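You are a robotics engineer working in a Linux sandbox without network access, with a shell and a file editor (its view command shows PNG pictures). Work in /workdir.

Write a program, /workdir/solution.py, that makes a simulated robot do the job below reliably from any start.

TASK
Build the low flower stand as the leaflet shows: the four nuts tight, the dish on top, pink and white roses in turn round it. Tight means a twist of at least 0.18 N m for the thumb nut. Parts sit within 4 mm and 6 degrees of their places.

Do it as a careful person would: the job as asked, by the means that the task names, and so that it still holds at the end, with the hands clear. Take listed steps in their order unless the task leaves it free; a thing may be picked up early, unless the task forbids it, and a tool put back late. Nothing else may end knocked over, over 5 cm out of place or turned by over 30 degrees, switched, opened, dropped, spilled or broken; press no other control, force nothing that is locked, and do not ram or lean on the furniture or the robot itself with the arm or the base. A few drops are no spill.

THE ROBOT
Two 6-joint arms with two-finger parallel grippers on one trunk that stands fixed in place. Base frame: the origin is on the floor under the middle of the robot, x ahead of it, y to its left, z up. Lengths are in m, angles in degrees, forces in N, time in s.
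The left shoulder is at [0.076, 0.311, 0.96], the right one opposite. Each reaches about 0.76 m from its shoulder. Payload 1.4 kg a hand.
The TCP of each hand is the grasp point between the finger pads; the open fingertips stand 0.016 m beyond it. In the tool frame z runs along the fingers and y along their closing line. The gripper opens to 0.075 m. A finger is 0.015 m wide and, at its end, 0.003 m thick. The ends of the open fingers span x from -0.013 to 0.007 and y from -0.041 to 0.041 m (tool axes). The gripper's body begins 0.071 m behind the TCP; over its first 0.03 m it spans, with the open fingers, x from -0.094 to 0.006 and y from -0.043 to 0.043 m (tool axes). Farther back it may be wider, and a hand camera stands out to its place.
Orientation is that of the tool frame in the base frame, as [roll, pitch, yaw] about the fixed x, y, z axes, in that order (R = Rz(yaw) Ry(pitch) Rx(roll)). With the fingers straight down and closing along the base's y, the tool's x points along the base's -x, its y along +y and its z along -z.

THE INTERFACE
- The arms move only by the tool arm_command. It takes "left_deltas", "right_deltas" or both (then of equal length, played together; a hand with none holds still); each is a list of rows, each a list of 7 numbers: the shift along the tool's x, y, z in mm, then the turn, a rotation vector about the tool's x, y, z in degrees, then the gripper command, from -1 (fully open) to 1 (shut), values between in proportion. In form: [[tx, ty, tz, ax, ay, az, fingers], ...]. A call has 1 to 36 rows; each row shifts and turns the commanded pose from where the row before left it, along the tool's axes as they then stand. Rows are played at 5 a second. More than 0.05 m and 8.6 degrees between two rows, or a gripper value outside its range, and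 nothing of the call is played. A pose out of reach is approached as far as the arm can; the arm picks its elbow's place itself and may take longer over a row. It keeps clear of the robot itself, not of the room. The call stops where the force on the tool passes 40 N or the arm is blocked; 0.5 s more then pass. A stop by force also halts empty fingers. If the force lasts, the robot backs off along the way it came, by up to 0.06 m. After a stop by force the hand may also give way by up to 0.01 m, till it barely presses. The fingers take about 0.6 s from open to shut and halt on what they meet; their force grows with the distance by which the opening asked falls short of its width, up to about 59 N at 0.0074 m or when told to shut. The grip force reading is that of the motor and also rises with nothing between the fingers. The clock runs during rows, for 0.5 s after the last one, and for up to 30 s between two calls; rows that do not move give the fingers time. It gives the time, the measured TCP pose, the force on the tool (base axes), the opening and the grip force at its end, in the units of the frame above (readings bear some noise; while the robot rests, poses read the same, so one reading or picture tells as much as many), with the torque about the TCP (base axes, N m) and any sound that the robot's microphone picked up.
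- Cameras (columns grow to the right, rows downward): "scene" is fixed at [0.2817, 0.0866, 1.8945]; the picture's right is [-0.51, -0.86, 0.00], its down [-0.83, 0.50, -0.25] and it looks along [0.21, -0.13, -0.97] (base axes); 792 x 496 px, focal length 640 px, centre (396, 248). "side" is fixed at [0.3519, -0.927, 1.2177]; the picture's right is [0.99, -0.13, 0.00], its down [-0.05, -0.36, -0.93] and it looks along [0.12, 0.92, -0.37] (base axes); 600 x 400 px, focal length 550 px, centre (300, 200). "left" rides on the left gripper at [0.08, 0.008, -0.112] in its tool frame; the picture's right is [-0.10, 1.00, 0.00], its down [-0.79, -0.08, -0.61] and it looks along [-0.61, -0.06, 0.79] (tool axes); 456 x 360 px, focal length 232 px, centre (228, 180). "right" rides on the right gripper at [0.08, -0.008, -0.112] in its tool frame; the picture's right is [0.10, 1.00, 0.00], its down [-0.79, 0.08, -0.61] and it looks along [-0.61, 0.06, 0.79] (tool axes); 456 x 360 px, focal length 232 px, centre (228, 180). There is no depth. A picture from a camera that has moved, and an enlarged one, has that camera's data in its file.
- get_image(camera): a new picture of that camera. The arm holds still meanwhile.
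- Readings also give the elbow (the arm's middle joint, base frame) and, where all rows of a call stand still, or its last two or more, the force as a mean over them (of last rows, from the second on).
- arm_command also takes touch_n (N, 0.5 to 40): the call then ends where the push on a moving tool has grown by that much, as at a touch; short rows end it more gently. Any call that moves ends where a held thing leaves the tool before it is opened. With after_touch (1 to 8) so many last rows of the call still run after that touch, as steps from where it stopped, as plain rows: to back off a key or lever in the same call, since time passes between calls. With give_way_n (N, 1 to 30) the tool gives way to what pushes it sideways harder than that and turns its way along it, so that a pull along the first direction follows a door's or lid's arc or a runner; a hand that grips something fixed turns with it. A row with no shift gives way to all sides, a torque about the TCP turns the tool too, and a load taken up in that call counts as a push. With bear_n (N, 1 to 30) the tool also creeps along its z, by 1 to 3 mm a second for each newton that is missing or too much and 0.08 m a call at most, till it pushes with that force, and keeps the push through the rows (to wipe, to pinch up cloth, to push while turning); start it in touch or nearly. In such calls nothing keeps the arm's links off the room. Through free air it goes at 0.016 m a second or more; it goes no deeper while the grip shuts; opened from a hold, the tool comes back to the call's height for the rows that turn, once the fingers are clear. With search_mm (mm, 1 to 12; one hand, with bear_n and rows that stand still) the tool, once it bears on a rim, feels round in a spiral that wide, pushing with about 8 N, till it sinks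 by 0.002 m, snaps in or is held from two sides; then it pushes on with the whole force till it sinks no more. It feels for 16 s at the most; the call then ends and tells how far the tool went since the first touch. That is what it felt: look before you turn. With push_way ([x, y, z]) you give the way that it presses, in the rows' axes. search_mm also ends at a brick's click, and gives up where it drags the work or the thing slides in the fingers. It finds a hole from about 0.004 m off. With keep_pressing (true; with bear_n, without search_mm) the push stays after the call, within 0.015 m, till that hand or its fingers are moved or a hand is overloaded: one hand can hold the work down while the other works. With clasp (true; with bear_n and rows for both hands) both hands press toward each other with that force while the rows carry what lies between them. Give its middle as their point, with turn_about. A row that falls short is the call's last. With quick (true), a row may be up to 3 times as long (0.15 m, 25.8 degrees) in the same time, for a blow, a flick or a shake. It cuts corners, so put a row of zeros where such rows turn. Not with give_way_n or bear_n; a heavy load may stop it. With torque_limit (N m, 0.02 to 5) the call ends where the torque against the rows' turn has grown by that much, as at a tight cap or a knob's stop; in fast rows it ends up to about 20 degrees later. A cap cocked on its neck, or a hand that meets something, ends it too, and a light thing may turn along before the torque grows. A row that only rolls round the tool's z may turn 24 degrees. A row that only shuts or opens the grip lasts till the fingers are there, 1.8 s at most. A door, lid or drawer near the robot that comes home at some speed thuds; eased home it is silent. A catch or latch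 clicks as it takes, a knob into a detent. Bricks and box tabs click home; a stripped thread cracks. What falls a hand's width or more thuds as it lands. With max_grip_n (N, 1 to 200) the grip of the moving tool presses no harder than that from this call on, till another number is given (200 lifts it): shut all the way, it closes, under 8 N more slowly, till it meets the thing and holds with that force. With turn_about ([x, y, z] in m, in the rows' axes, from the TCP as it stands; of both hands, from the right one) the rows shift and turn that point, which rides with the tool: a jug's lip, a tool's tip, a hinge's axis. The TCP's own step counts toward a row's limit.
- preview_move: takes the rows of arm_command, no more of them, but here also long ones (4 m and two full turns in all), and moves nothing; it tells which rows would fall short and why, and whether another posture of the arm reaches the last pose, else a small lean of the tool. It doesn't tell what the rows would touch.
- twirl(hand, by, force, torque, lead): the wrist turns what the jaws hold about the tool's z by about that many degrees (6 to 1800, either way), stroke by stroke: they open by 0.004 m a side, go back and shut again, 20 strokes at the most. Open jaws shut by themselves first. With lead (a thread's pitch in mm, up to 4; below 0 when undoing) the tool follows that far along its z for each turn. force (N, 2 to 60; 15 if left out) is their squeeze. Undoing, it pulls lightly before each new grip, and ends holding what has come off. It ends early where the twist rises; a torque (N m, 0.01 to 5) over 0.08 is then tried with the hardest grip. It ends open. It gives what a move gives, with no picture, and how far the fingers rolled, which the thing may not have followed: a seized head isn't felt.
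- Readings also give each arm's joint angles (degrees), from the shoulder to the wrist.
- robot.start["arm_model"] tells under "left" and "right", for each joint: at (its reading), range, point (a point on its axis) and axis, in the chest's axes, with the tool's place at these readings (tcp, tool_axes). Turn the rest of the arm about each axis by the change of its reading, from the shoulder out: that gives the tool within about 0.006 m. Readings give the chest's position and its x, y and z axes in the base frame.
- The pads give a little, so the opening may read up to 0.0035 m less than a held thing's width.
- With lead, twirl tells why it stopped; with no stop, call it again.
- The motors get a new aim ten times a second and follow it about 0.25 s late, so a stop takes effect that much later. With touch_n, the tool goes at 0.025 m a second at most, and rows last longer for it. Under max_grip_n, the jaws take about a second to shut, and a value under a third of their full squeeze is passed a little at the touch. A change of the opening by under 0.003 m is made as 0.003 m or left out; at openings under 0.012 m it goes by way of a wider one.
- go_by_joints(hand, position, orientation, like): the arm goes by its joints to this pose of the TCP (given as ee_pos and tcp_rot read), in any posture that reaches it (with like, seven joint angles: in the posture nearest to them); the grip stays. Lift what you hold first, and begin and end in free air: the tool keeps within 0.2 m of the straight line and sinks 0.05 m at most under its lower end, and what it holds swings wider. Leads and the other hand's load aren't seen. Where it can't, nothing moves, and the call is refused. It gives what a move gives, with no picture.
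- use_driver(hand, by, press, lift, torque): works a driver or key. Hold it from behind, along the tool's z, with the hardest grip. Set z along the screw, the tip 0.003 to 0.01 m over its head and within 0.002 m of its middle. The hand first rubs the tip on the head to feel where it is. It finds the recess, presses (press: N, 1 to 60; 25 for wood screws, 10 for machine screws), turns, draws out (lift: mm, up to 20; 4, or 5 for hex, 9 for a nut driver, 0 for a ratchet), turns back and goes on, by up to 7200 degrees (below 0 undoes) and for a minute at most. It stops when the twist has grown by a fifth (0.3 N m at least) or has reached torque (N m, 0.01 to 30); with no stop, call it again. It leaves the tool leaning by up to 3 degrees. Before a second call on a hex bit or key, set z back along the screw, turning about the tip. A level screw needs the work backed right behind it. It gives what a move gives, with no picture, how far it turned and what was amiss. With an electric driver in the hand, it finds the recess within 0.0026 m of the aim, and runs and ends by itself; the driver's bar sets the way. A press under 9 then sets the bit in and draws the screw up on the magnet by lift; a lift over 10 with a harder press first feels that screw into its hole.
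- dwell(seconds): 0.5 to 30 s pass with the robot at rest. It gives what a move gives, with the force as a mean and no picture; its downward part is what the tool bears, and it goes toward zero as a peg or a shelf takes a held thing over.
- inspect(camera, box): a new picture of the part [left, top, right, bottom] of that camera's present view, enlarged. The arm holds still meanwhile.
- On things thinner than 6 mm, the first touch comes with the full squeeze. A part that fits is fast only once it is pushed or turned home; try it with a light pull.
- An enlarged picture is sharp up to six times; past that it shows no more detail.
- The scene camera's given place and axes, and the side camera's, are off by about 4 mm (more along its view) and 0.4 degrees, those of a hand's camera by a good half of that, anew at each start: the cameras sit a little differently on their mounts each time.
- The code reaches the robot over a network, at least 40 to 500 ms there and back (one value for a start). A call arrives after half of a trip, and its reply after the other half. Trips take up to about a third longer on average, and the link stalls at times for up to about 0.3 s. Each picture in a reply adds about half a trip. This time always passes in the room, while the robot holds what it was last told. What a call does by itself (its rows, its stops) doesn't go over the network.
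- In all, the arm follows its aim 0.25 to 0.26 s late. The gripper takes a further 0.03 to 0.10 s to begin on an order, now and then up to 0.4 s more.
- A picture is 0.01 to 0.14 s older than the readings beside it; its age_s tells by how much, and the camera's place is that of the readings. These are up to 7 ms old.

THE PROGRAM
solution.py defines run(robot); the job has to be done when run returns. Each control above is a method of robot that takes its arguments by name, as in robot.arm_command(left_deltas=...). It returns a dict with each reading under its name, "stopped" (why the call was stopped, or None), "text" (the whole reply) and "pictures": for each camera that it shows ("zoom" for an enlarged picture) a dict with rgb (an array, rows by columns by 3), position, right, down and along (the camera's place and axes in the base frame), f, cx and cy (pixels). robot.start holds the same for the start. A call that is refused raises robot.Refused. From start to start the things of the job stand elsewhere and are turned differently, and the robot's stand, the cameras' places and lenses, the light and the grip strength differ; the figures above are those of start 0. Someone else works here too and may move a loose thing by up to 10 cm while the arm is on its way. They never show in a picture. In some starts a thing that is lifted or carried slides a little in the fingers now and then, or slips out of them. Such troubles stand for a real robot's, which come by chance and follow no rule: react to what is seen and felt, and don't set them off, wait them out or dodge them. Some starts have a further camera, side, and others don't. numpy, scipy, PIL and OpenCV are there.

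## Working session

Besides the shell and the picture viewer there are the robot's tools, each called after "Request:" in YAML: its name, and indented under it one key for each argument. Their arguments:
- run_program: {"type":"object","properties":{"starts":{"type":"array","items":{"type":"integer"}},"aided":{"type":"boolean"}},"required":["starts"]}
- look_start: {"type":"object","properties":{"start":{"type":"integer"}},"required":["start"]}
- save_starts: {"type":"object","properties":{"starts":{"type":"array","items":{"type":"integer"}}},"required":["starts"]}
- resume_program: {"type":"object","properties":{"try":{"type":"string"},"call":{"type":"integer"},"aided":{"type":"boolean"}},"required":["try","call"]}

Start 0 reads:
clock: 0.0
left_ee_pos: [0.2567, 0.4701, 0.9732]
left_tcp_rot: [179.3, -0.2, -179.7]
left_contact_force: [0.8, 0.9, -0.8]
left_ft_torque: [-0.06, -0.03, 0.0]
left_opening: 0.075
left_gripper_force: 0.0
left_joint angles: [-34.9, 4.7, 0.0, 101.3, 73.7, 90.7, -34.6]
left_elbow: [0.0938, 0.324, 1.2229]
right_ee_pos: [0.2707, -0.4577, 0.9722]
right_tcp_rot: [-179.3, 0.1, 179.6]
right_contact_force: [-0.6, 0.9, 0.8]
right_ft_torque: [0.0, 0.03, 0.0]
right_opening: 0.075
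right_gripper_force: 0.0
right_joint angles: [-31.5, 5.6, 0.0, 100.5, 73.5, 90.6, -31.1]
right_elbow: [0.0991, -0.3239, 1.223]
chest position: [-0.0001, 0.0, 0.9599]
chest axes: [[1.0, 0.0, 0.0], [0.0, 1.0, 0.0], [0.0, 0.0, 1.0]]
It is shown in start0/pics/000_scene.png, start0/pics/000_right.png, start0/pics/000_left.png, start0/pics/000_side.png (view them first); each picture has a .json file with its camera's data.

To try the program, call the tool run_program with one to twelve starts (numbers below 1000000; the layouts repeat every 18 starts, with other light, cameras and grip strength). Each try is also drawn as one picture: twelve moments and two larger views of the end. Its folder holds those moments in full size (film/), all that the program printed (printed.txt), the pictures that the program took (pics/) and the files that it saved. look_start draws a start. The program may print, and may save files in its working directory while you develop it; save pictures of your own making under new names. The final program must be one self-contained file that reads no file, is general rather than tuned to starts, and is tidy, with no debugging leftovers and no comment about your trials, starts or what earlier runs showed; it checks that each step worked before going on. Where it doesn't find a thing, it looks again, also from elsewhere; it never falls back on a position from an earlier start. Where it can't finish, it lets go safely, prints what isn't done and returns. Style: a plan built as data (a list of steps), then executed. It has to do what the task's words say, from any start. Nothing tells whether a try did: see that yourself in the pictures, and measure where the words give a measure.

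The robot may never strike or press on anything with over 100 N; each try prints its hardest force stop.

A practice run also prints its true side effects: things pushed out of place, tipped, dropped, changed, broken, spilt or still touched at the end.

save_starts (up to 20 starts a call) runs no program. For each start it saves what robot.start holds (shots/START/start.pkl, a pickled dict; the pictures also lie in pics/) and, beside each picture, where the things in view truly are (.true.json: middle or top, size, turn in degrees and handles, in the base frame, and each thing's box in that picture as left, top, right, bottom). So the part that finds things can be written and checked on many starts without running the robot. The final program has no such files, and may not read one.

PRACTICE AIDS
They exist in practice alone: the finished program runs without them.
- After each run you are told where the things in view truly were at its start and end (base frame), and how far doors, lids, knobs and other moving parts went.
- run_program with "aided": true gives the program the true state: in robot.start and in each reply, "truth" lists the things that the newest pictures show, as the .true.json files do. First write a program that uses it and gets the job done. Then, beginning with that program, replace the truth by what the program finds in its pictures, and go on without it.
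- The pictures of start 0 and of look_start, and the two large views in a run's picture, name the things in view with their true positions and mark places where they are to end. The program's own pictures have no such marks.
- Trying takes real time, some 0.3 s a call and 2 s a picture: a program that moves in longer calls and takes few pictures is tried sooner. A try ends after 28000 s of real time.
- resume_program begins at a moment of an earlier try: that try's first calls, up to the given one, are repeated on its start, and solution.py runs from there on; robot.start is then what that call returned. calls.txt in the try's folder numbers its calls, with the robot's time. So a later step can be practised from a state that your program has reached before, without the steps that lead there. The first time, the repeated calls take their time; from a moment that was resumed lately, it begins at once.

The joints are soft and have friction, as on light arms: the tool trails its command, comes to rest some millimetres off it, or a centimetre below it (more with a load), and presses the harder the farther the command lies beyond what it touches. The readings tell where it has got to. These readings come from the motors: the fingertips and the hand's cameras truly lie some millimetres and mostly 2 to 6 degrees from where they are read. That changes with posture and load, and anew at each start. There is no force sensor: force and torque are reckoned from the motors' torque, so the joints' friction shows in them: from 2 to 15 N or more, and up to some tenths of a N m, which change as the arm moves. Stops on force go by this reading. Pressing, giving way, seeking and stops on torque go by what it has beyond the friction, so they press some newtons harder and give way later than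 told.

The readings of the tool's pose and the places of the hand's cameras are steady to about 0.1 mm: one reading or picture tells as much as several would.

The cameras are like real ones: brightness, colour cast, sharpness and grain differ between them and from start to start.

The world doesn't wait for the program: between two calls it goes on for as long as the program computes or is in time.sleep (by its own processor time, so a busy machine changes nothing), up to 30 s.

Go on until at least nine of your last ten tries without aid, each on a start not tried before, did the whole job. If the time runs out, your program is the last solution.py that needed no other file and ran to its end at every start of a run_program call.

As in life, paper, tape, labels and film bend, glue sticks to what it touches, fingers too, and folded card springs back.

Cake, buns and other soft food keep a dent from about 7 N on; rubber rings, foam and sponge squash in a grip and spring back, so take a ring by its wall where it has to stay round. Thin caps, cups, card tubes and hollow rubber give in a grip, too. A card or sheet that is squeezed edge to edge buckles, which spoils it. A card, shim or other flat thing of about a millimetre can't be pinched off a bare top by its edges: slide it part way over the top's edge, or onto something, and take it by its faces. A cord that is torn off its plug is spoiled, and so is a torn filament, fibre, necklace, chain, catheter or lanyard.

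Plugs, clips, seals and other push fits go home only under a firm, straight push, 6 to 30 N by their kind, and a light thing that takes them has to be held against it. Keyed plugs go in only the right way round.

```bash
cd /workdir; ls -laR . | head -60; nproc; free -g; python3 -V; python3 -c "import numpy, scipy, cv2, PIL; print(numpy.__version__, scipy.__version__, cv2.__version__, PIL.__version__)"
```

```text
.:
total 16
drwxr-xr-x  4 agent agent 4096 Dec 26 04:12 .
drwxr-xr-x 22 root  root  4096 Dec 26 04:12 ..
drwxr-xr-x  2 agent agent 4096 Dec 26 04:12 pics
drwxr-xr-x  3 agent agent 4096 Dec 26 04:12 start0

./pics:
total 8
drwxr-xr-x 2 agent agent 4096 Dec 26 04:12 .
drwxr-xr-x 4 agent agent 4096 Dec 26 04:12 ..

./start0:
total 12
drwxr-xr-x 3 agent agent 4096 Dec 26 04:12 .
drwxr-xr-x 4 agent agent 4096 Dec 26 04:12 ..
drwxr-xr-x 2 agent agent 4096 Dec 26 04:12 pics

./start0/pics:
total 1384
drwxr-xr-x 2 agent agent   4096 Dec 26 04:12 .
drwxr-xr-x 3 agent agent   4096 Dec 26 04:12 ..
-rw-r--r-- 1 agent agent    199 Jan  1  1970 000_left.json
-rw-r--r-- 1 agent agent 206560 Jan  1  1970 000_left.png
-rw-r--r-- 1 agent agent    199 Jan  1  1970 000_right.json
-rw-r--r-- 1 agent agent 220648 Jan  1  1970 000_right.png
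-rw-r--r-- 1 agent agent    199 Jan  1  1970 000_scene.json
-rw-r--r-- 1 agent agent 569294 Jan  1  1970 000_scene.png
-rw-r--r-- 1 agent agent    197 Jan  1  1970 000_side.json
-rw-r--r-- 1 agent agent 390202 Jan  1  1970 000_side.png
2
               total        used        free      shared  buff/cache   available
Mem:               3           0           3           0           0           3
Swap:              0           0           0
Python 3.13.15
2.3.5 1.16.1 4.12.0 12.3.0
```

View /workdir/start0/pics/000_scene.png

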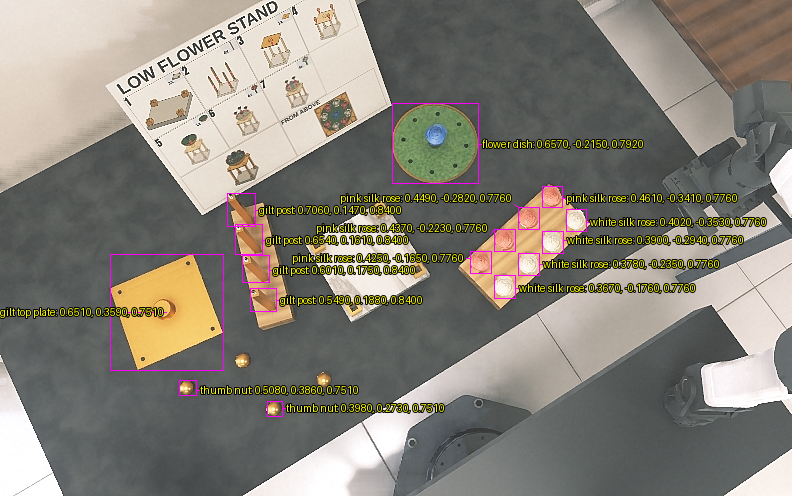

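View /workdir/start0/pics/000_right.png

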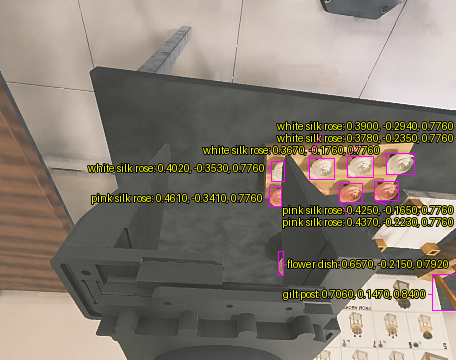

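View /workdir/start0/pics/000_left.png

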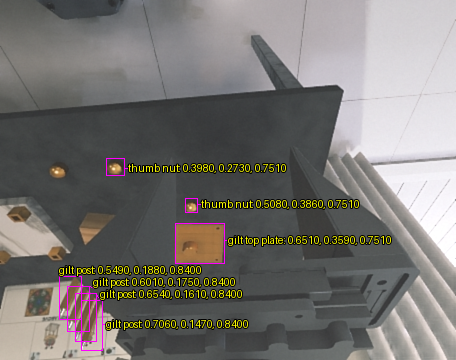

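View /workdir/start0/pics/000_side.png

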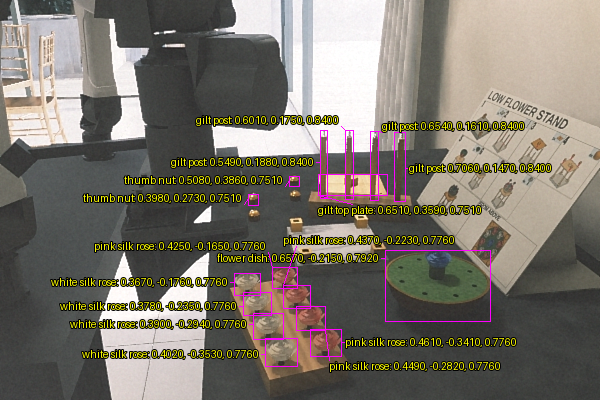

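Request:
save_starts:
  starts: [0,1,2,3,4,5,6,7,8,9,10,11,12,13,14,15,16,17]

```text
shots/0: start.pkl, pics/000_scene.true.json, pics/000_right.true.json, pics/000_left.true.json, pics/000_side.true.json
shots/1: start.pkl, pics/000_scene.true.json, pics/000_right.true.json, pics/000_left.true.json, pics/000_side.true.json
shots/2: start.pkl, pics/000_scene.true.json, pics/000_right.true.json, pics/000_left.true.json, pics/000_side.true.json
shots/3: start.pkl, pics/000_scene.true.json, pics/000_right.true.json, pics/000_left.true.json, pics/000_side.true.json
shots/4: start.pkl, pics/000_scene.true.json, pics/000_right.true.json, pics/000_left.true.json, pics/000_side.true.json
shots/5: start.pkl, pics/000_scene.true.json, pics/000_right.true.json, pics/000_left.true.json, pics/000_side.true.json
shots/6: start.pkl, pics/000_scene.true.json, pics/000_right.true.json, pics/000_left.true.json, pics/000_side.true.json
shots/7: start.pkl, pics/000_scene.true.json, pics/000_right.true.json, pics/000_left.true.json, pics/000_side.true.json
shots/8: start.pkl, pics/000_scene.true.json, pics/000_right.true.json, pics/000_left.true.json, pics/000_side.true.json
shots/9: start.pkl, pics/000_scene.true.json, pics/000_right.true.json, pics/000_left.true.json, pics/000_side.true.json
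shots/10: start.pkl, pics/000_scene.true.json, pics/000_right.true.json, pics/000_left.true.json, pics/000_side.true.json
shots/11: start.pkl, pics/000_scene.true.json, pics/000_right.true.json, pics/000_left.true.json, pics/000_side.true.json
shots/12: start.pkl, pics/000_scene.true.json, pics/000_right.true.json, pics/000_left.true.json, pics/000_side.true.json
shots/13: start.pkl, pics/000_scene.true.json, pics/000_right.true.json, pics/000_left.true.json, pics/000_side.true.json
shots/14: start.pkl, pics/000_scene.true.json, pics/000_right.true.json, pics/000_left.true.json, pics/000_side.true.json
shots/15: start.pkl, pics/000_scene.true.json, pics/000_right.true.json, pics/000_left.true.json, pics/000_side.true.json
shots/16: start.pkl, pics/000_scene.true.json, pics/000_right.true.json, pics/000_left.true.json, pics/000_side.true.json
shots/17: start.pkl, pics/000_scene.true.json, pics/000_right.true.json, pics/000_left.true.json, pics/000_side.true.json
```

```bash
cd /workdir; cat start0/pics/*.json; ls -R shots | head -40; cat shots/0/pics/*scene.true.json
```

```text
{"position": [0.1772, 0.4756, 1.0853], "right": [0.0936, 0.9955, 0.0129], "down": [0.7895, -0.0822, 0.6083], "along": [0.6067, -0.0468, -0.7936], "f": 232.3, "cx": 228.0, "cy": 180.0, "age_s": 0.101}{"position": [0.1898, -0.4637, 1.0839], "right": [-0.0897, 0.9958, -0.0121], "down": [0.7872, 0.0784, 0.6118], "along": [0.6102, 0.0453, -0.791], "f": 232.3, "cx": 228.0, "cy": 180.0, "age_s": 0.101}{"position": [0.2817, 0.0866, 1.8945], "right": [-0.5115, -0.8593, 0.0], "down": [-0.8331, 0.4958, -0.2452], "along": [0.2107, -0.1254, -0.9695], "f": 640.5, "cx": 396.0, "cy": 248.0, "age_s": 0.094}{"position": [0.3519, -0.927, 1.2177], "right": [0.9912, -0.132, 0.0], "down": [-0.0484, -0.3633, -0.9304],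 "along": [0.1228, 0.9223, -0.3665], "f": 549.5, "cx": 300.0, "cy": 200.0, "age_s": 0.104}shots:
0
1
10
11
12
13
14
15
16
17
2
3
4
5
6
7
8
9

shots/0:
pics
start.pkl

shots/0/pics:
000_left.json
000_left.png
000_left.true.json
000_right.json
000_right.png
000_right.true.json
000_scene.json
000_scene.png
000_scene.true.json
000_side.json
000_side.png
000_side.true.json

shots/1:
pics
{"time_s": 0.0, "things": [{"name": "gilt post", "centre": [0.706, 0.147, 0.84], "size": [0.012, 0.012, 0.184], "yaw": -105.0, "tilt": 0, "foot_top_z": [0.748, 0.932], "box": [227, 193, 255, 226]}, {"name": "gilt post", "centre": [0.654, 0.161, 0.84], "size": [0.012, 0.012, 0.184], "yaw": -105.0, "tilt": 0, "foot_top_z": [0.748, 0.932], "box": [235, 224, 262, 254]}, {"name": "gilt post", "centre": [0.601, 0.175, 0.84], "size": [0.012, 0.012, 0.184], "yaw": -105.0, "tilt": 0, "foot_top_z": [0.748, 0.932], "box": [242, 255, 269, 282]}, {"name": "gilt post", "centre": [0.549, 0.188, 0.84], "size": [0.012, 0.012, 0.184], "yaw": -105.0, "tilt": 0, "foot_top_z": [0.748, 0.932], "box": [250, 288, 276, 311]}, {"name": "gilt top plate", "centre": [0.651, 0.359, 0.751], "size": [0.16, 0.16, 0.023], "yaw": -97.0, "tilt": 0, "foot_top_z": [0.74, 0.763], "box": [110, 254, 223, 370]}, {"name": "flower dish", "centre": [0.657, -0.215, 0.792], "size": [0.156, 0.156, 0.104], "yaw": -105.0, "tilt": 0, "foot_top_z": [0.74, 0.844], "box": [392, 103, 478, 183]}, {"name": "pink silk rose", "centre": [0.425, -0.165, 0.776], "size": [0.038, 0.038, 0.057], "yaw": -79.0, "tilt": 0, "foot_top_z": [0.748, 0.805], "box": [470, 251, 491, 273]}, {"name": "white silk rose", "centre": [0.367, -0.176, 0.776], "size": [0.038, 0.038, 0.057], "yaw": -79.0, "tilt": 0, "foot_top_z": [0.748, 0.805], "box": [494, 275, 515, 298]}, {"name":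 "pink silk rose", "centre": [0.437, -0.223, 0.776], "size": [0.038, 0.038, 0.057], "yaw": -79.0, "tilt": 0, "foot_top_z": [0.748, 0.805], "box": [494, 229, 515, 251]}, {"name": "white silk rose", "centre": [0.378, -0.235, 0.776], "size": [0.038, 0.038, 0.057], "yaw": -79.0, "tilt": 0, "foot_top_z": [0.748, 0.805], "box": [518, 253, 539, 275]}, {"name": "pink silk rose", "centre": [0.449, -0.282, 0.776], "size": [0.038, 0.038, 0.057], "yaw": -79.0, "tilt": 0, "foot_top_z": [0.748, 0.805], "box": [518, 207, 539, 229]}, {"name": "white silk rose", "centre": [0.39, -0.294, 0.776], "size": [0.038, 0.038, 0.057], "yaw": -79.0, "tilt": 0, "foot_top_z": [0.748, 0.805], "box": [542, 231, 563, 253]}, {"name": "pink silk rose", "centre": [0.461, -0.341, 0.776], "size": [0.038, 0.038, 0.057], "yaw": -79.0, "tilt": 0, "foot_top_z": [0.748, 0.805], "box": [542, 186, 562, 207]}, {"name": "white silk rose", "centre": [0.402, -0.353, 0.776], "size": [0.038, 0.038, 0.057], "yaw": -79.0, "tilt": 0, "foot_top_z": [0.748, 0.805], "box": [566, 209, 586, 231]}, {"name": "thumb nut", "centre": [0.398, 0.273, 0.751], "size": [0.025, 0.025, 0.022], "yaw": -77.0, "tilt": 0, "foot_top_z": [0.74, 0.762], "box": [267, 401, 282, 416]}, {"name": "thumb nut", "centre": [0.508, 0.386, 0.751], "size": [0.025, 0.025, 0.022], "yaw": -116.0, "tilt": 0, "foot_top_z": [0.74, 0.762], "box": [179, 380, 196, 395]}]}
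```

```bash
cd /workdir; cat > /tmp/a.py <<'E'
import pickle, numpy as np, json
s=pickle.load(open('shots/0/start.pkl','rb'))
for k,v in s.items():
    if k=='pictures':
        for c,p in v.items(): print(c,{a:(b.shape if hasattr(b,'shape') and a=='rgb' else b) for a,b in p.items()})
    else: print(k,':',v)
from PIL import Image
W=Image.new('RGB',(792*3,496*3))
for j in range(2):
  for i in range(9):
    s=pickle.load(open(f'shots/{j*9+i}/start.pkl','rb'))
    W.paste(Image.fromarray(s['pictures']['scene']['rgb']),(792*(i%3),496*(i//3)))
    print(j*9+i, list(s['pictures']), s['pictures']['scene']['position'], s['pictures']['scene']['f'],s['pictures']['scene']['rgb'].shape, s['chest position'], s['left_ee_pos'], s['right_ee_pos'])
  W.save(f'/tmp/m{j}.png')
E
python3 /tmp/a.py
```

```text
stopped : None
text : clock: 0.0
left_ee_pos: [0.2567, 0.4701, 0.9732]
left_tcp_rot: [179.3, -0.2, -179.7]
left_contact_force: [0.8, 0.9, -0.8]
left_ft_torque: [-0.06, -0.03, 0.0]
left_opening: 0.075
left_gripper_force: 0.0
left_joint angles: [-34.9, 4.7, 0.0, 101.3, 73.7, 90.7, -34.6]
left_elbow: [0.0938, 0.324, 1.2229]
right_ee_pos: [0.2707, -0.4577, 0.9722]
right_tcp_rot: [-179.3, 0.1, 179.6]
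right_contact_force: [-0.6, 0.9, 0.8]
right_ft_torque: [0.0, 0.03, 0.0]
right_opening: 0.075
right_gripper_force: 0.0
right_joint angles: [-31.5, 5.6, 0.0, 100.5, 73.5, 90.6, -31.1]
right_elbow: [0.0991, -0.3239, 1.223]
chest position: [-0.0001, 0.0, 0.9599]
chest axes: [[1.0, 0.0, 0.0], [0.0, 1.0, 0.0], [0.0, 0.0, 1.0]]
clock : 0.0
left_ee_pos : [0.2567, 0.4701, 0.9732]
left_tcp_rot : [179.3, -0.2, -179.7]
left_contact_force : [0.8, 0.9, -0.8]
left_ft_torque : [-0.06, -0.03, 0.0]
left_opening : 0.075
left_gripper_force : 0.0
left_joint angles : [-34.9, 4.7, 0.0, 101.3, 73.7, 90.7, -34.6]
left_elbow : [0.0938, 0.324, 1.2229]
right_ee_pos : [0.2707, -0.4577, 0.9722]
right_tcp_rot : [-179.3, 0.1, 179.6]
right_contact_force : [-0.6, 0.9, 0.8]
right_ft_torque : [0.0, 0.03, 0.0]
right_opening : 0.075
right_gripper_force : 0.0
right_joint angles : [-31.5, 5.6, 0.0, 100.5, 73.5, 90.6, -31.1]
right_elbow : [0.0991, -0.3239, 1.223]
chest position : [-0.0001, 0.0, 0.9599]
chest axes : [[1.0, 0.0, 0.0], [0.0, 1.0, 0.0], [0.0, 0.0, 1.0]]
scene {'position': array([0.2817, 0.0866, 1.8945]), 'right': array([-0.5115, -0.8593,  0.    ]), 'down': array([-0.8331,  0.4958, -0.2452]), 'along': array([ 0.2107, -0.1254, -0.9695]), 'f': 640.5, 'cx': 396.0, 'cy': 248.0, 'age_s': 0.094, 'rgb': (496, 792, 3)}
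right {'position': array([ 0.1898, -0.4637,  1.0839]), 'right': array([-0.0897,  0.9958, -0.0121]), 'down': array([0.7872, 0.0784, 0.6118]), 'along': array([ 0.6102,  0.0453, -0.791 ]), 'f': 232.3, 'cx': 228.0, 'cy': 180.0, 'age_s': 0.101, 'rgb': (360, 456, 3)}
left {'position': array([0.1772, 0.4756, 1.0853]), 'right': array([0.0936, 0.9955, 0.0129]), 'down': array([ 0.7895, -0.0822,  0.6083]), 'along': array([ 0.6067, -0.0468, -0.7936]), 'f': 232.3, 'cx': 228.0, 'cy': 180.0, 'age_s': 0.101, 'rgb': (360, 456, 3)}
side {'position': array([ 0.3519, -0.927 ,  1.2177]), 'right': array([ 0.9912, -0.132 ,  0.    ]), 'down': array([-0.0484, -0.3633, -0.9304]), 'along': array([ 0.1228,  0.9223, -0.3665]), 'f': 549.5, 'cx': 300.0, 'cy': 200.0, 'age_s': 0.104, 'rgb': (400, 600, 3)}
arm_model : {'left': {'at': [-34.88, 4.71, 0.0, 101.29, 73.72, 90.69, -34.6], 'range': [[-148.0, 173.0], [-88.0, 118.0], [0.0, 0.0], [2.0, 175.0], [-88.0, 88.0], [2.0, 178.0], [-118.0, 118.0]], 'point': [[0.06, 0.3, -0.0409], [0.0764, 0.3114, 0.0], [0.0764, 0.3114, 0.0], [0.0942, 0.3238, 0.2631], [0.301, 0.468, 0.2533], [0.3337, 0.4908, 0.1795], [0.3011, 0.4686, 0.144]], 'axis': [[0.0, 0.0, -1.0], [-0.5719, 0.8203, 0.0], [0.0, 0.0, 0.0], [-0.5719, 0.8203, 0.0], [-0.5719, 0.8203, 0.0], [0.8203, 0.5719, 0.0049], [0.0029, -0.0127, 0.9999]], 'slides': [False, False, False, False, False, False, False], 'tcp': [0.2568, 0.4701, 0.0131], 'tool_axes': [[-1.0, -0.005, 0.0028], [-0.005, 0.9999, 0.0127], [-0.0029, 0.0127, -0.9999]]}, 'right': {'at': [-31.48, 5.56, 0.0, 100.49, 73.49, 90.59, -31.12], 'range': [[-148.0, 173.0], [-88.0, 118.0], [0.0, 0.0], [2.0, 175.0], [-88.0, 88.0], [2.0, 178.0], [-118.0, 118.0]], 'point': [[0.06, -0.3, -0.0409], [0.0771, -0.3104, 0.0], [0.0771, -0.3104, 0.0], [0.0989, -0.3238, 0.2628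], [0.3138, -0.4554, 0.2527], [0.348, -0.4764, 0.179], [0.3144, -0.4562, 0.1434]], 'axis': [[0.0, 0.0, 1.0], [0.5222, 0.8528, 0.0], [0.0, 0.0, 0.0], [0.5222, 0.8528, 0.0], [0.5222, 0.8528, 0.0], [-0.8528, 0.5222, -0.008], [0.0014, -0.0129, -0.9999]], 'slides': [False, False, False, False, False, False, False], 'tcp': [0.2706, -0.4576, 0.0123], 'tool_axes': [[-1.0, 0.0063, -0.0015], [0.0063, 0.9999, -0.0129], [0.0014, -0.0129, -0.9999]]}}
0 ['scene', 'right', 'left', 'side'] [0.2817 0.0866 1.8945] 640.5 (496, 792, 3) [-0.0001, 0.0, 0.9599] [0.2567, 0.4701, 0.9732] [0.2707, -0.4577, 0.9722]
1 ['scene', 'right', 'left', 'side'] [ 0.1493 -0.1604  1.8255] 426.5 (496, 792, 3) [-0.0, -0.0001, 0.9599] [0.2561, 0.4707, 0.9735] [0.3192, -0.0935, 0.9749]
2 ['scene', 'right', 'left', 'side'] [ 0.0592 -0.2939  2.1737] 681.4 (496, 792, 3) [0.0001, 0.0, 0.9599] [0.3352, 0.2068, 0.9744] [0.2747, -0.451, 0.9727]
3 ['scene', 'right', 'left', 'side'] [ 0.2575 -0.0075  1.8715] 531.2 (496, 792, 3) [0.0001, -0.0, 0.9599] [0.2642, 0.4588, 1.0035] [0.2635, -0.4671, 0.9732]
4 ['scene', 'right', 'left', 'side'] [0.2    0.0432 1.8701] 590.0 (496, 792, 3) [0.0001, 0.0001, 0.96] [0.2487, 0.4808, 1.0111] [0.2752, -0.4433, 0.9727]
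5 ['scene', 'right', 'left', 'side'] [0.3581 0.2576 1.8745] 573.9 (496, 792, 3) [0.0001, 0.0001, 0.96] [0.2783, 0.1839, 1.0049] [0.2747, -0.4453, 0.9713]
6 ['scene', 'right', 'left', 'side'] [ 0.6499 -0.0354  1.8945] 577.2 (496, 792, 3) [-0.0001, -0.0001, 0.96] [0.2547, 0.473, 0.973] [0.2718, -0.4515, 1.0137]
7 ['scene', 'right', 'left', 'side'] [ 0.5841 -0.0585  1.9052] 495.4 (496, 792, 3) [0.0002, -0.0, 0.9599] [0.2564, 0.4706, 0.9723] [0.2706, -0.4564, 1.0144]
8 ['scene', 'right', 'left', 'side'] [0.2718 0.1421 1.8732] 597.4 (496, 792, 3) [-0.0, -0.0001, 0.9601] [0.2594, 0.4688, 1.0175] [0.2688, -0.4567, 0.9717]
9 ['scene', 'right', 'left', 'side'] [ 0.7224 -0.1291  2.1813] 681.4 (496, 792, 3) [0.0001, 0.0002, 0.9601] [0.2575, 0.466, 1.0132] [0.3123, -0.121, 0.9742]
10 ['scene', 'right', 'left', 'side'] [ 0.0825 -0.1654  2.1842] 681.4 (496, 792, 3) [-0.0001, 0.0002, 0.96] [0.251, 0.4765, 0.9737] [0.2745, -0.4489, 0.9722]
11 ['scene', 'right', 'left', 'side'] [ 0.2798 -0.2278  1.8317] 418.2 (496, 792, 3) [-0.0, -0.0, 0.9601] [0.2558, 0.4721, 0.9731] [0.3201, -0.0948, 0.9751]
12 ['scene', 'right', 'left', 'side'] [ 0.1542 -0.1712  2.1596] 681.4 (496, 792, 3) [0.0001, -0.0, 0.9601] [0.2542, 0.4739, 0.9731] [0.3143, -0.1117, 0.9748]
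13 ['scene', 'right', 'left', 'side'] [0.3509 0.253  1.8446] 506.6 (496, 792, 3) [0.0, 0.0001, 0.96] [0.3396, 0.2023, 0.9741] [0.274, -0.4441, 0.993]
14 ['scene', 'right', 'left', 'side'] [ 0.0912 -0.0217  1.8812] 681.4 (496, 792, 3) [-0.0002, -0.0002, 0.96] [0.3313, 0.2134, 0.9745] [0.2777, -0.4413, 0.9725]
15 ['scene', 'right', 'left', 'side'] [0.2989 0.2957 1.8269] 570.1 (496, 792, 3) [0.0002, -0.0001, 0.9599] [0.286, 0.1714, 1.0288] [0.2751, -0.4483, 0.9726]
16 ['scene', 'right', 'left', 'side'] [0.2621 0.3094 1.8551] 601.8 (496, 792, 3) [-0.0001, 0.0, 0.9599] [0.3381, 0.2043, 0.9742] [0.2835, -0.4306, 0.9718]
17 ['scene', 'right', 'left', 'side'] [0.3514 0.3249 1.845 ] 542.3 (496, 792, 3) [-0.0, 0.0001, 0.9599] [0.2543, 0.4733, 0.9729] [0.2734, -0.4519, 0.9729]
```

View /tmp/m0.png

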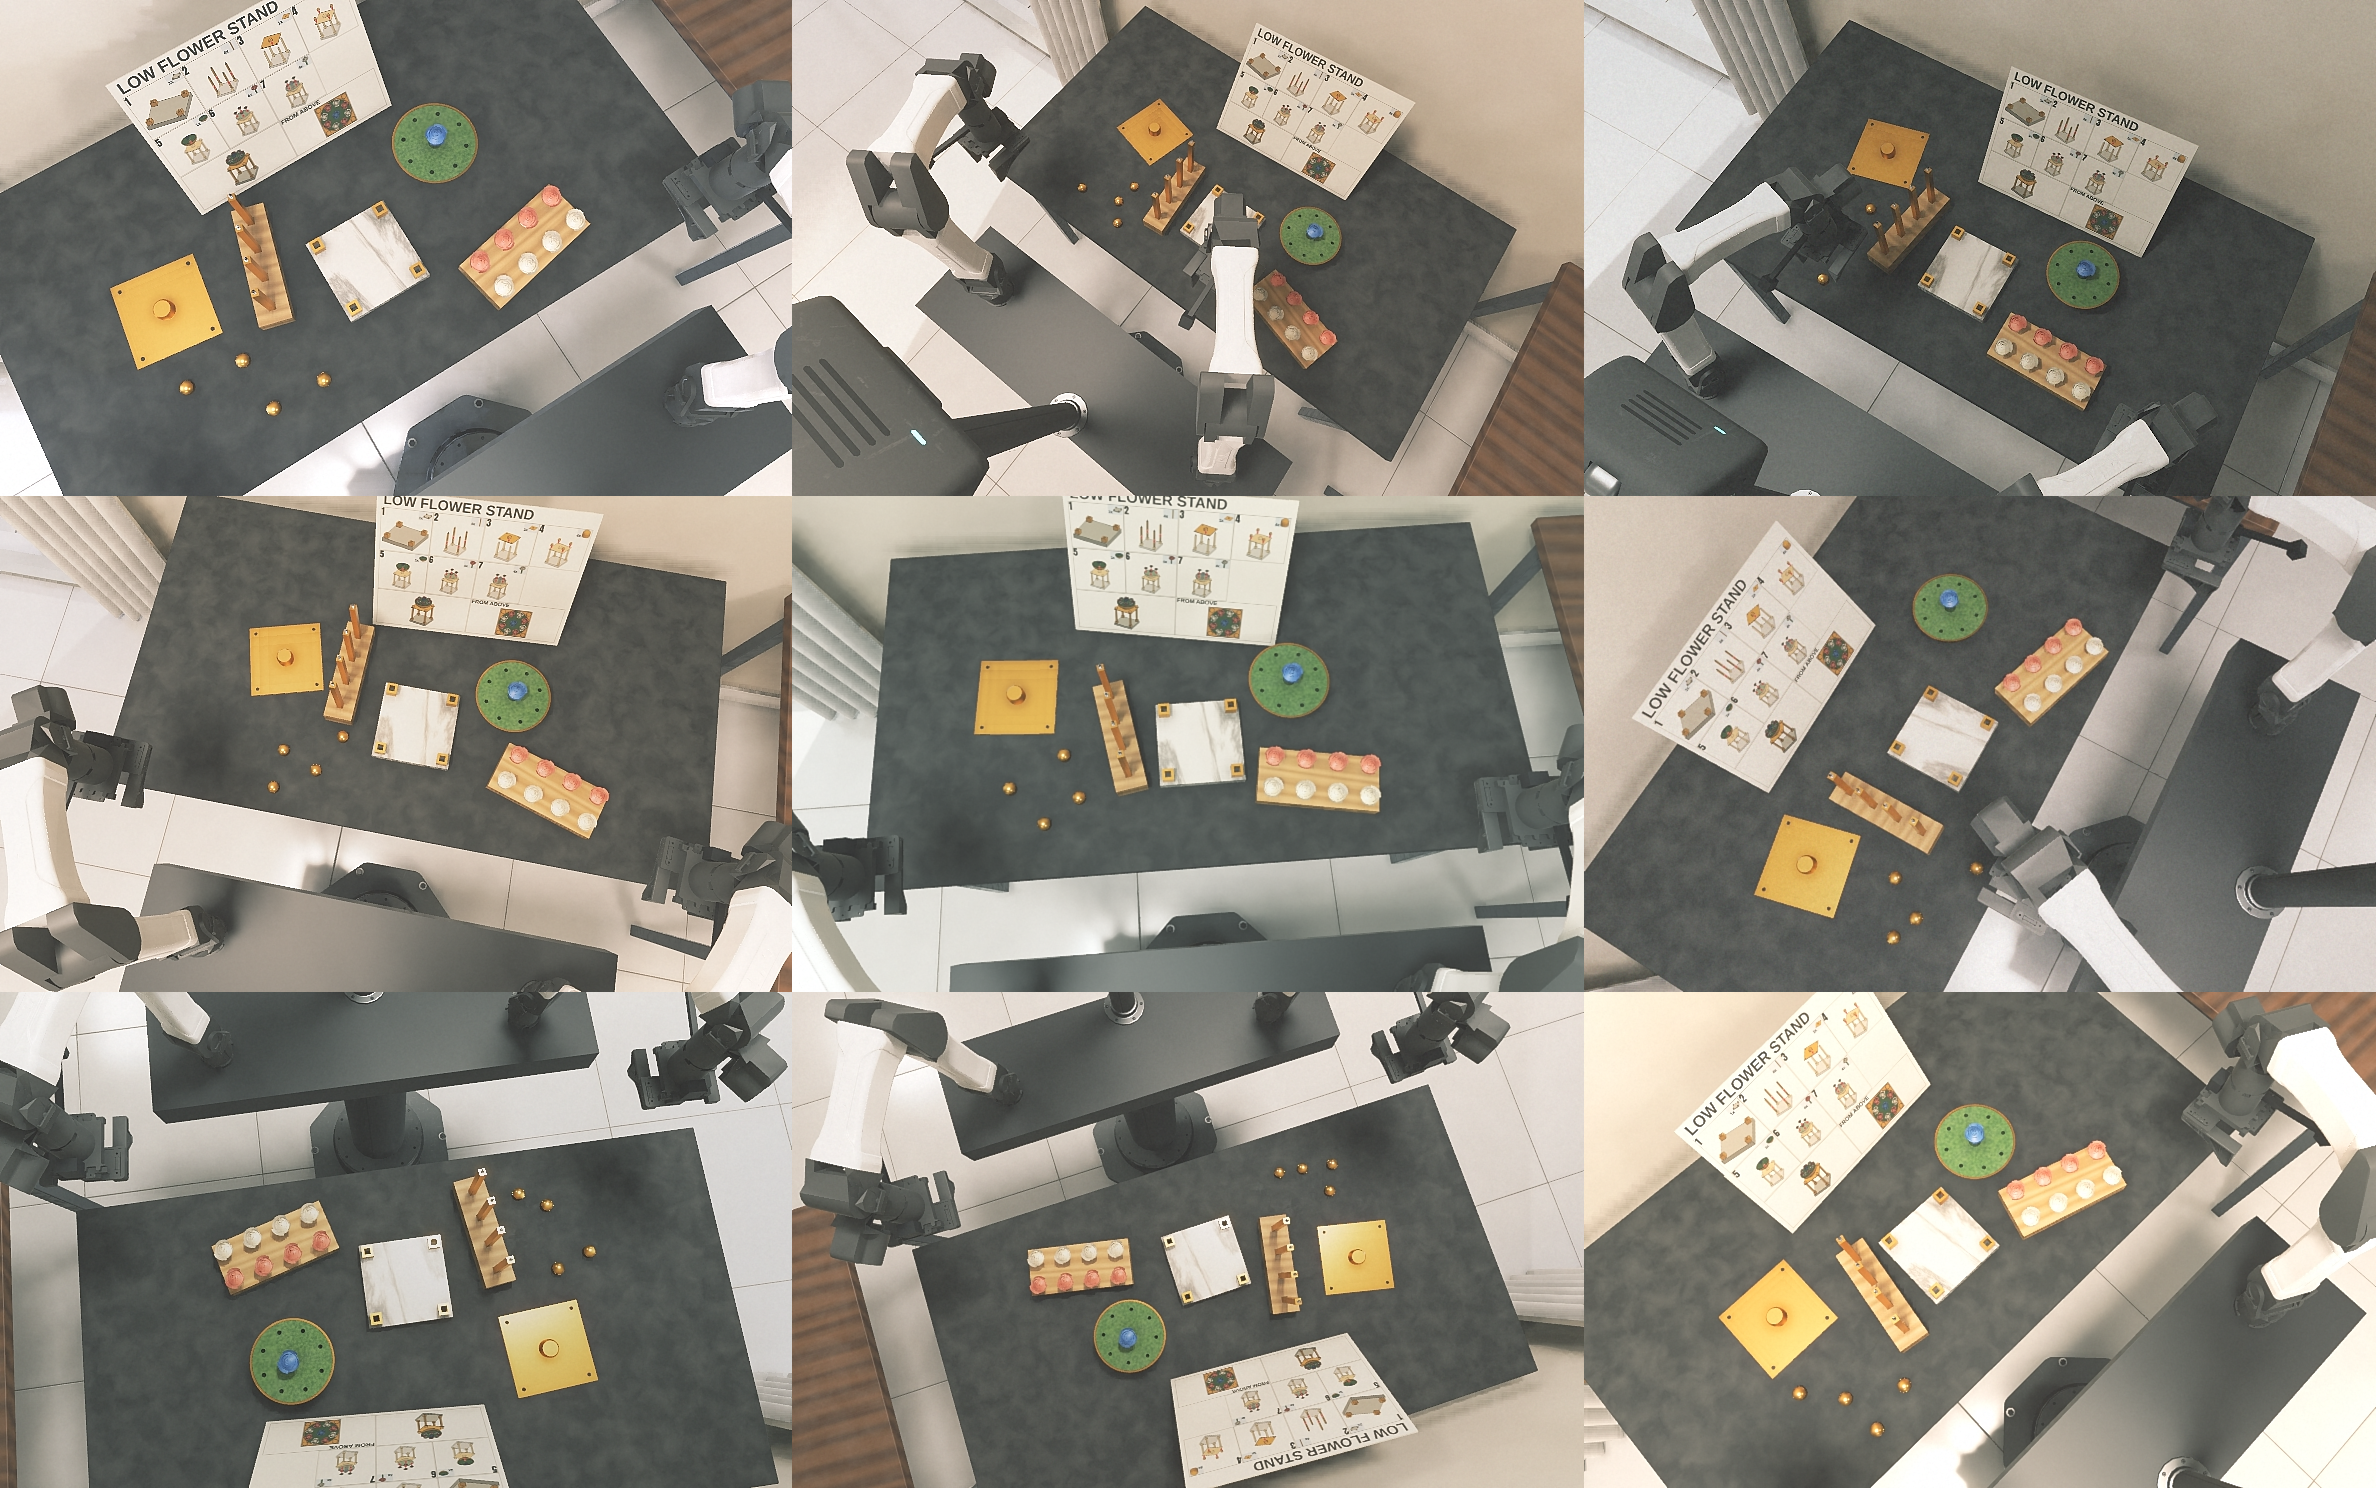

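View /tmp/m1.png

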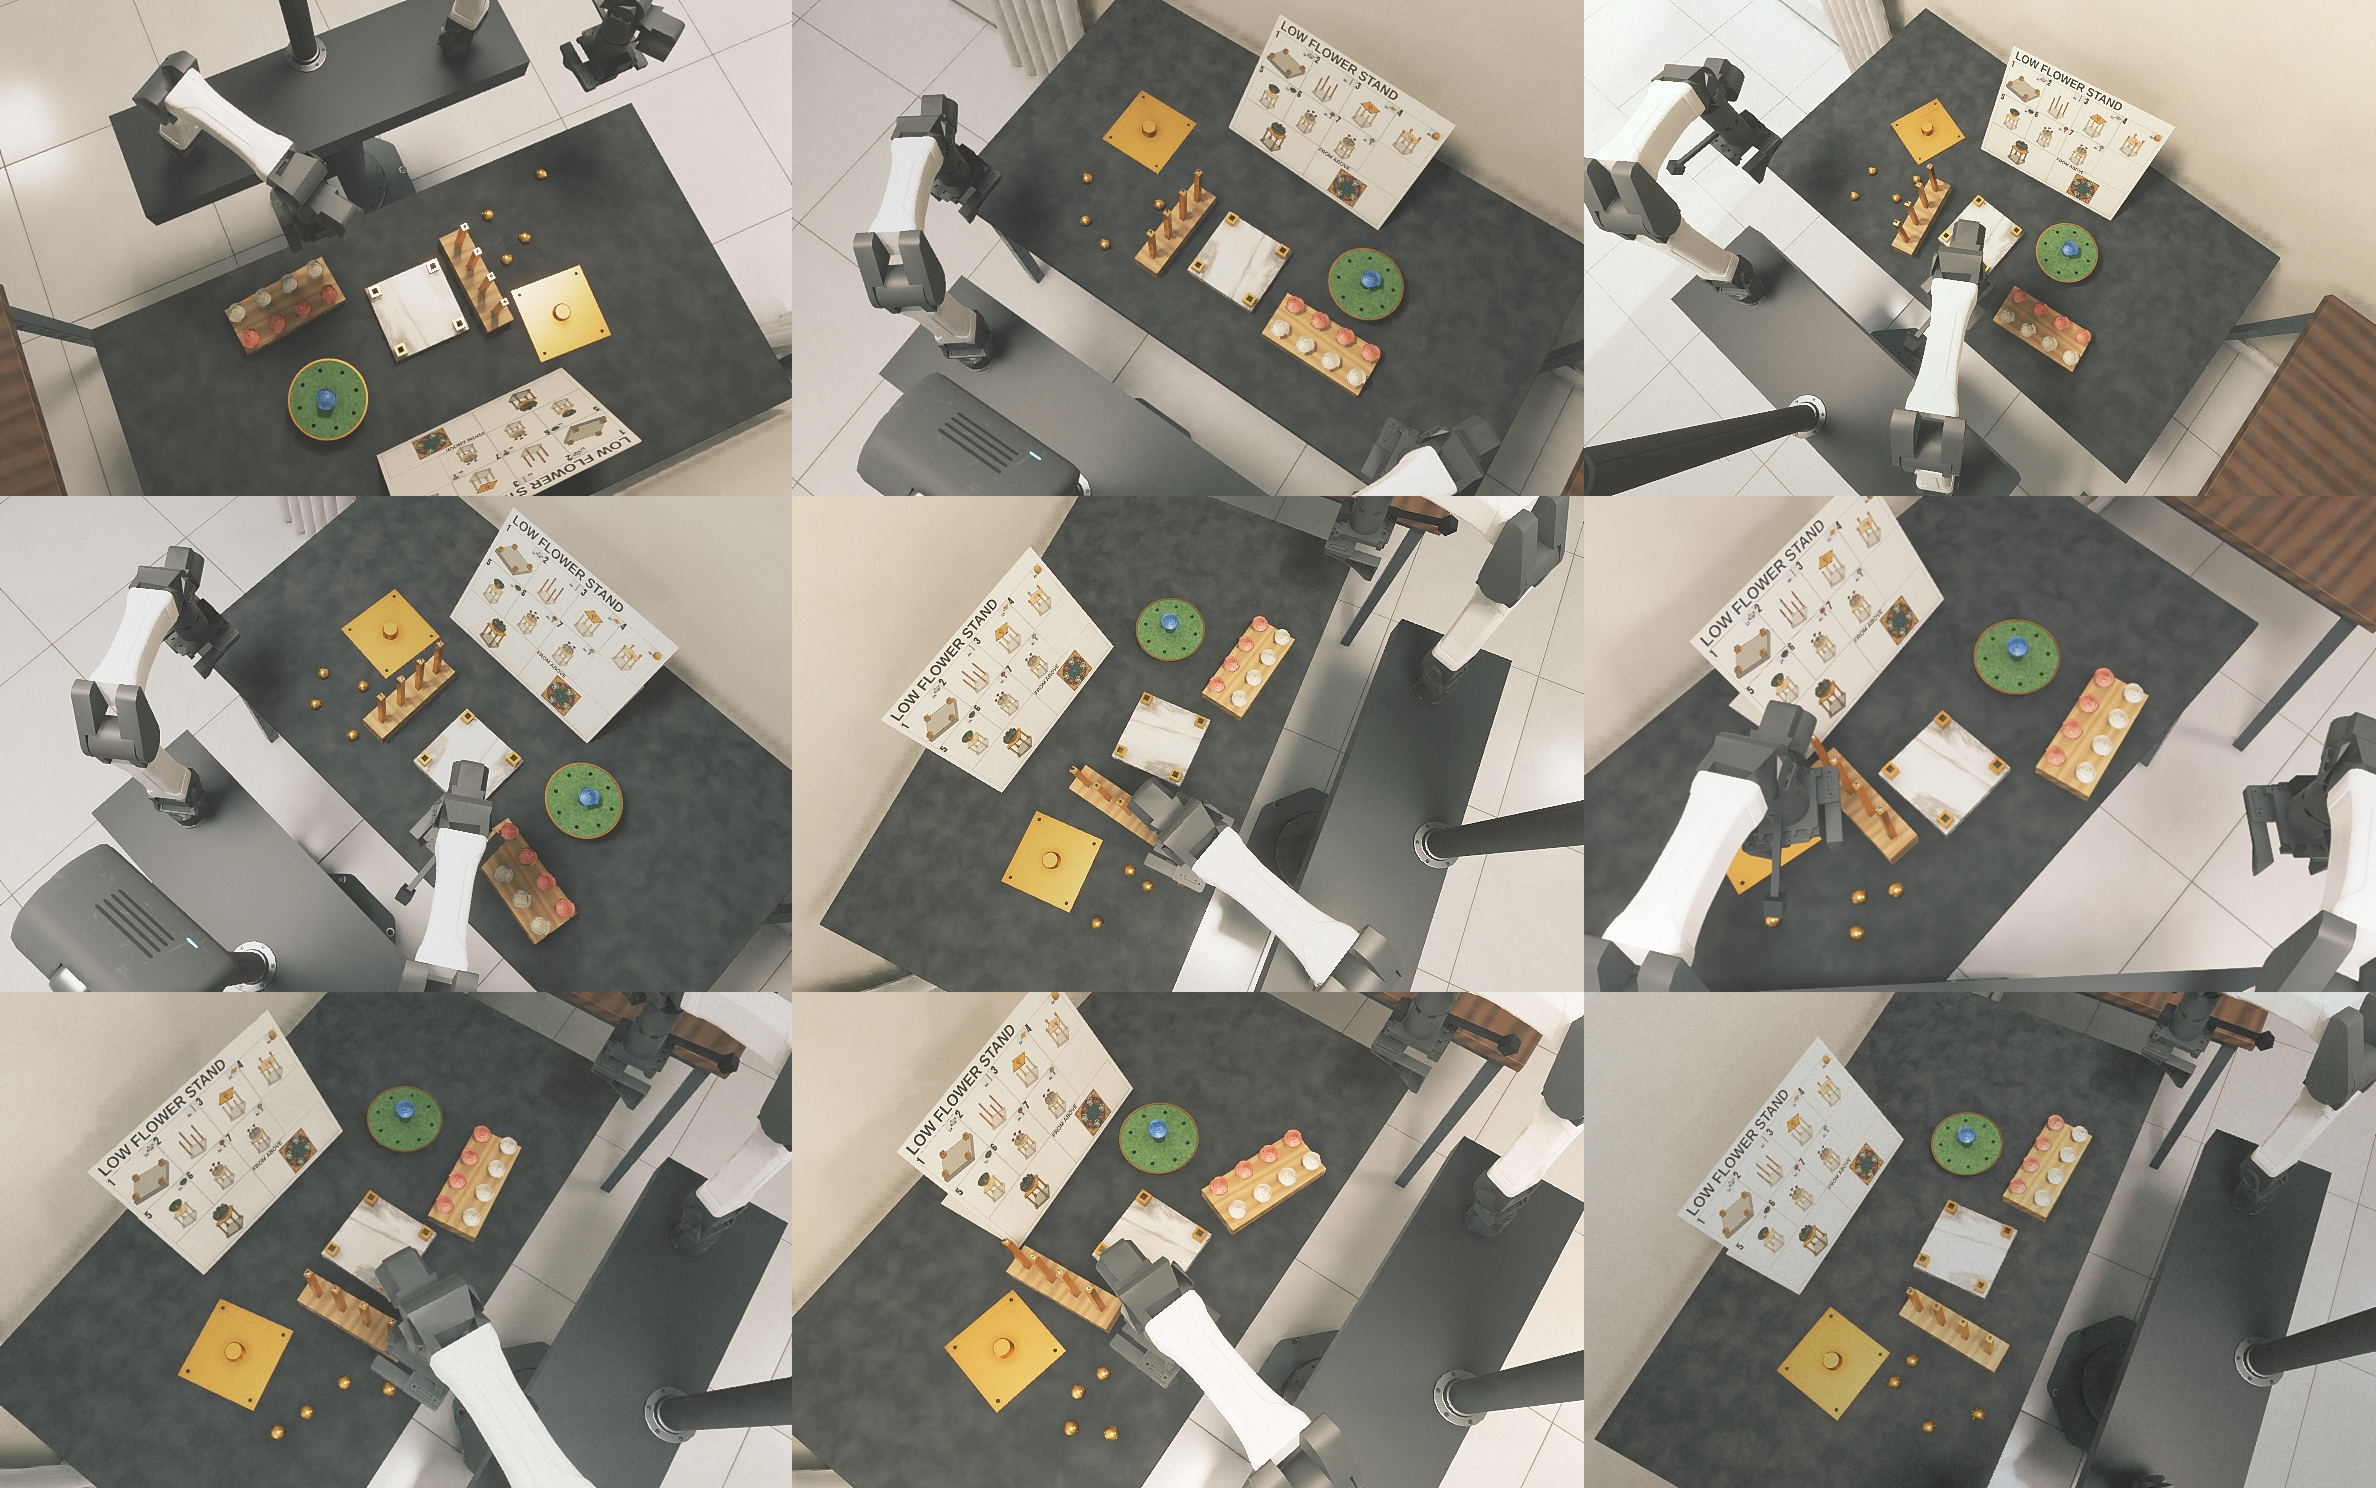

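```bash
cd /workdir; cat > solution.py <<'E'
from PIL import Image
def run(robot):
    print(robot.start.get('truth'))
    def z(cam,box,name):
        r=robot.inspect(camera=cam,box=box)
        p=r['pictures']['zoom']
        print(name,{k:(v.shape if k=='rgb' else v) for k,v in p.items()}, r['clock'], list(r['pictures']))
        Image.fromarray(p['rgb']).save(name+'.png')
    z('scene',[370,0,610,150],'leaf')
    z('scene',[370,10,490,90],'leaf1')
    z('scene',[480,10,610,90],'leaf2')
    z('scene',[370,60,490,140],'leaf3')
    z('scene',[460,70,590,150],'leaf4')
    z('scene',[355,175,475,285],'base')
    z('scene',[300,100,400,240],'posts')
    z('scene',[240,115,340,210],'plate')
    z('scene',[260,225,360,305],'nuts')
    z('scene',[465,155,565,240],'dish')
    z('scene',[480,240,620,350],'roses')
E
```

```text
(no output)
```

Request:
run_program:
  starts: [3]
  aided: true

```text
start 3: the program crashed; ended at 0 s after 1 calls; force stops 0; side effects: none; picture: runs/002_start3/film.png
truly, at the start (base frame, m): gilt post middle [0.71, 0.162, 0.84], turned -92.0 degrees; gilt post middle [0.656, 0.164, 0.84], turned -92.0 degrees; gilt post middle [0.602, 0.166, 0.84], turned -92.0 degrees; gilt post middle [0.548, 0.167, 0.84], turned -92.0 degrees; gilt top plate middle [0.642, 0.316, 0.751], turned -74.0 degrees; flower dish middle [0.631, -0.189, 0.792], turned -90.0 degrees; pink silk rose middle [0.508, -0.219, 0.776], turned -107.0 degrees; white silk rose middle [0.451, -0.201, 0.776], turned -107.0 degrees; pink silk rose middle [0.49, -0.276, 0.776], turned -107.0 degrees; white silk rose middle [0.433, -0.258, 0.776], turned -107.0 degrees; pink silk rose middle [0.472, -0.333, 0.776], turned -107.0 degrees; white silk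 rose middle [0.415, -0.315, 0.776], turned -107.0 degrees; pink silk rose middle [0.454, -0.39, 0.776], turned -107.0 degrees; white silk rose middle [0.397, -0.372, 0.776], turned -107.0 degrees; thumb nut middle [0.405, 0.194, 0.751], turned -52.0 degrees; thumb nut middle [0.353, 0.275, 0.751], turned -93.0 degrees
truly, at the end (base frame, m): gilt post middle [0.71, 0.162, 0.84], turned -92.0 degrees; gilt post middle [0.656, 0.164, 0.84], turned -92.0 degrees; gilt post middle [0.602, 0.166, 0.84], turned -92.0 degrees; gilt post middle [0.548, 0.167, 0.84], turned -92.0 degrees; gilt top plate middle [0.642, 0.316, 0.751], turned -74.0 degrees; flower dish middle [0.631, -0.189, 0.792], turned -90.0 degrees; pink silk rose middle [0.508, -0.219, 0.776], turned -107.0 degrees; white silk rose middle [0.451, -0.201, 0.776], turned -107.0 degrees; pink silk rose middle [0.49, -0.276, 0.776], turned -107.0 degrees; white silk rose middle [0.433, -0.258, 0.776], turned -107.0 degrees; pink silk rose middle [0.472, -0.333, 0.776], turned -107.0 degrees; white silk rose middle [0.415, -0.315, 0.776], turned -107.0 degrees; pink silk rose middle [0.454, -0.39, 0.776], turned -107.0 degrees; white silk rose middle [0.397, -0.372, 0.776], turned -107.0 degrees; thumb nut middle [0.405, 0.194, 0.751], turned -52.0 degrees; thumb nut middle [0.353, 0.275, 0.751], turned -93.0 degrees
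: 'gilt post', 'centre': [0.548, 0.167, 0.84], 'size': [0.012, 0.012, 0.184], 'yaw': -92.0, 'tilt': 0, 'foot_top_z': [0.748, 0.932]}, {'name': 'gilt top plate', 'centre': [0.642, 0.316, 0.751], 'size': [0.16, 0.16, 0.023], 'yaw': -74.0, 'tilt': 0, 'foot_top_z': [0.74, 0.763]}, {'name': 'flower dish', 'centre': [0.631, -0.189, 0.792], 'size': [0.156, 0.156, 0.104], 'yaw': -90.0, 'tilt': 0, 'foot_top_z': [0.74, 0.844]}, {'name': 'pink silk rose', 'centre': [0.508, -0.219, 0.776], 'size': [0.038, 0.038, 0.057], 'yaw': -107.0, 'tilt': 0, 'foot_top_z': [0.748, 0.805]}, {'name': 'white silk rose', 'centre': [0.451, -0.201, 0.776], 'size': [0.038, 0.038, 0.057], 'yaw': -107.0, 'tilt': 0, 'foot_top_z': [0.748, 0.805]}, {'name': 'pink silk rose', 'centre': [0.49, -0.276, 0.776], 'size': [0.038, 0.038, 0.057], 'yaw': -107.0, 'tilt': 0, 'foot_top_z': [0.748, 0.805]}, {'name': 'white silk rose', 'centre': [0.433, -0.258, 0.776], 'size': [0.038, 0.038, 0.057], 'yaw': -107.0, 'tilt': 0, 'foot_top_z': [0.748, 0.805]}, {'name': 'pink silk rose', 'centre': [0.472, -0.333, 0.776], 'size': [0.038, 0.038, 0.057], 'yaw': -107.0, 'tilt': 0, 'foot_top_z': [0.748, 0.805]}, {'name': 'white silk rose', 'centre': [0.415, -0.315, 0.776], 'size': [0.038, 0.038, 0.057], 'yaw': -107.0, 'tilt': 0, 'foot_top_z': [0.748, 0.805]}, {'name': 'pink silk rose', 'centre': [0.454, -0.39, 0.776], 'size': [0.038, 0.038, 0.057], 'yaw': -107.0, 'tilt': 0, 'foot_top_z': [0.748, 0.805]}, {'name': 'white silk rose', 'centre': [0.397, -0.372, 0.776], 'size': [0.038, 0.038, 0.057], 'yaw': -107.0, 'tilt': 0, 'foot_top_z': [0.748, 0.805]}, {'name': 'thumb nut', 'centre': [0.405, 0.194, 0.751], 'size': [0.025, 0.025, 0.022], 'yaw': -52.0, 'tilt': 0, 'foot_top_z': [0.74, 0.762]}, {'name': 'thumb nut', 'centre': [0.353, 0.275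, 0.751], 'size': [0.025, 0.025, 0.022], 'yaw': -93.0, 'tilt': 0, 'foot_top_z': [0.74, 0.762]}]
Traceback (most recent call last):
  File "solution.py", line 9, in run
    z('scene',[370,0,610,150],'leaf')
    ~^^^^^^^^^^^^^^^^^^^^^^^^^^^^^^^^
  File "solution.py", line 7, in z
    print(name,{k:(v.shape if k=='rgb' else v) for k,v in p.items()}, r['clock'], list(r['pictures']))
                                                                      ~^^^^^^^^^
KeyError: 'clock'
```

```bash
cd /workdir; sed -i "s/r\['clock'\], list(r\['pictures'\])/list(r), r['text']/; s/    print(robot.start.get('truth'))//" solution.py; ls -R runs | head -30
```

```text
runs:
002_start3

runs/002_start3:
calls.txt
film
film.png
pics
printed.txt
solution.py

runs/002_start3/film:
00_0s.png
01_0s.png
02_0s.png
03_0s.png
04_0s.png
05_0s.png
06_0s.png
07_0s.png
08_0s.png
09_0s.png
10_0s.png
11_0s.png

runs/002_start3/pics:
000_left.json
000_left.png
000_right.json
000_right.png
```

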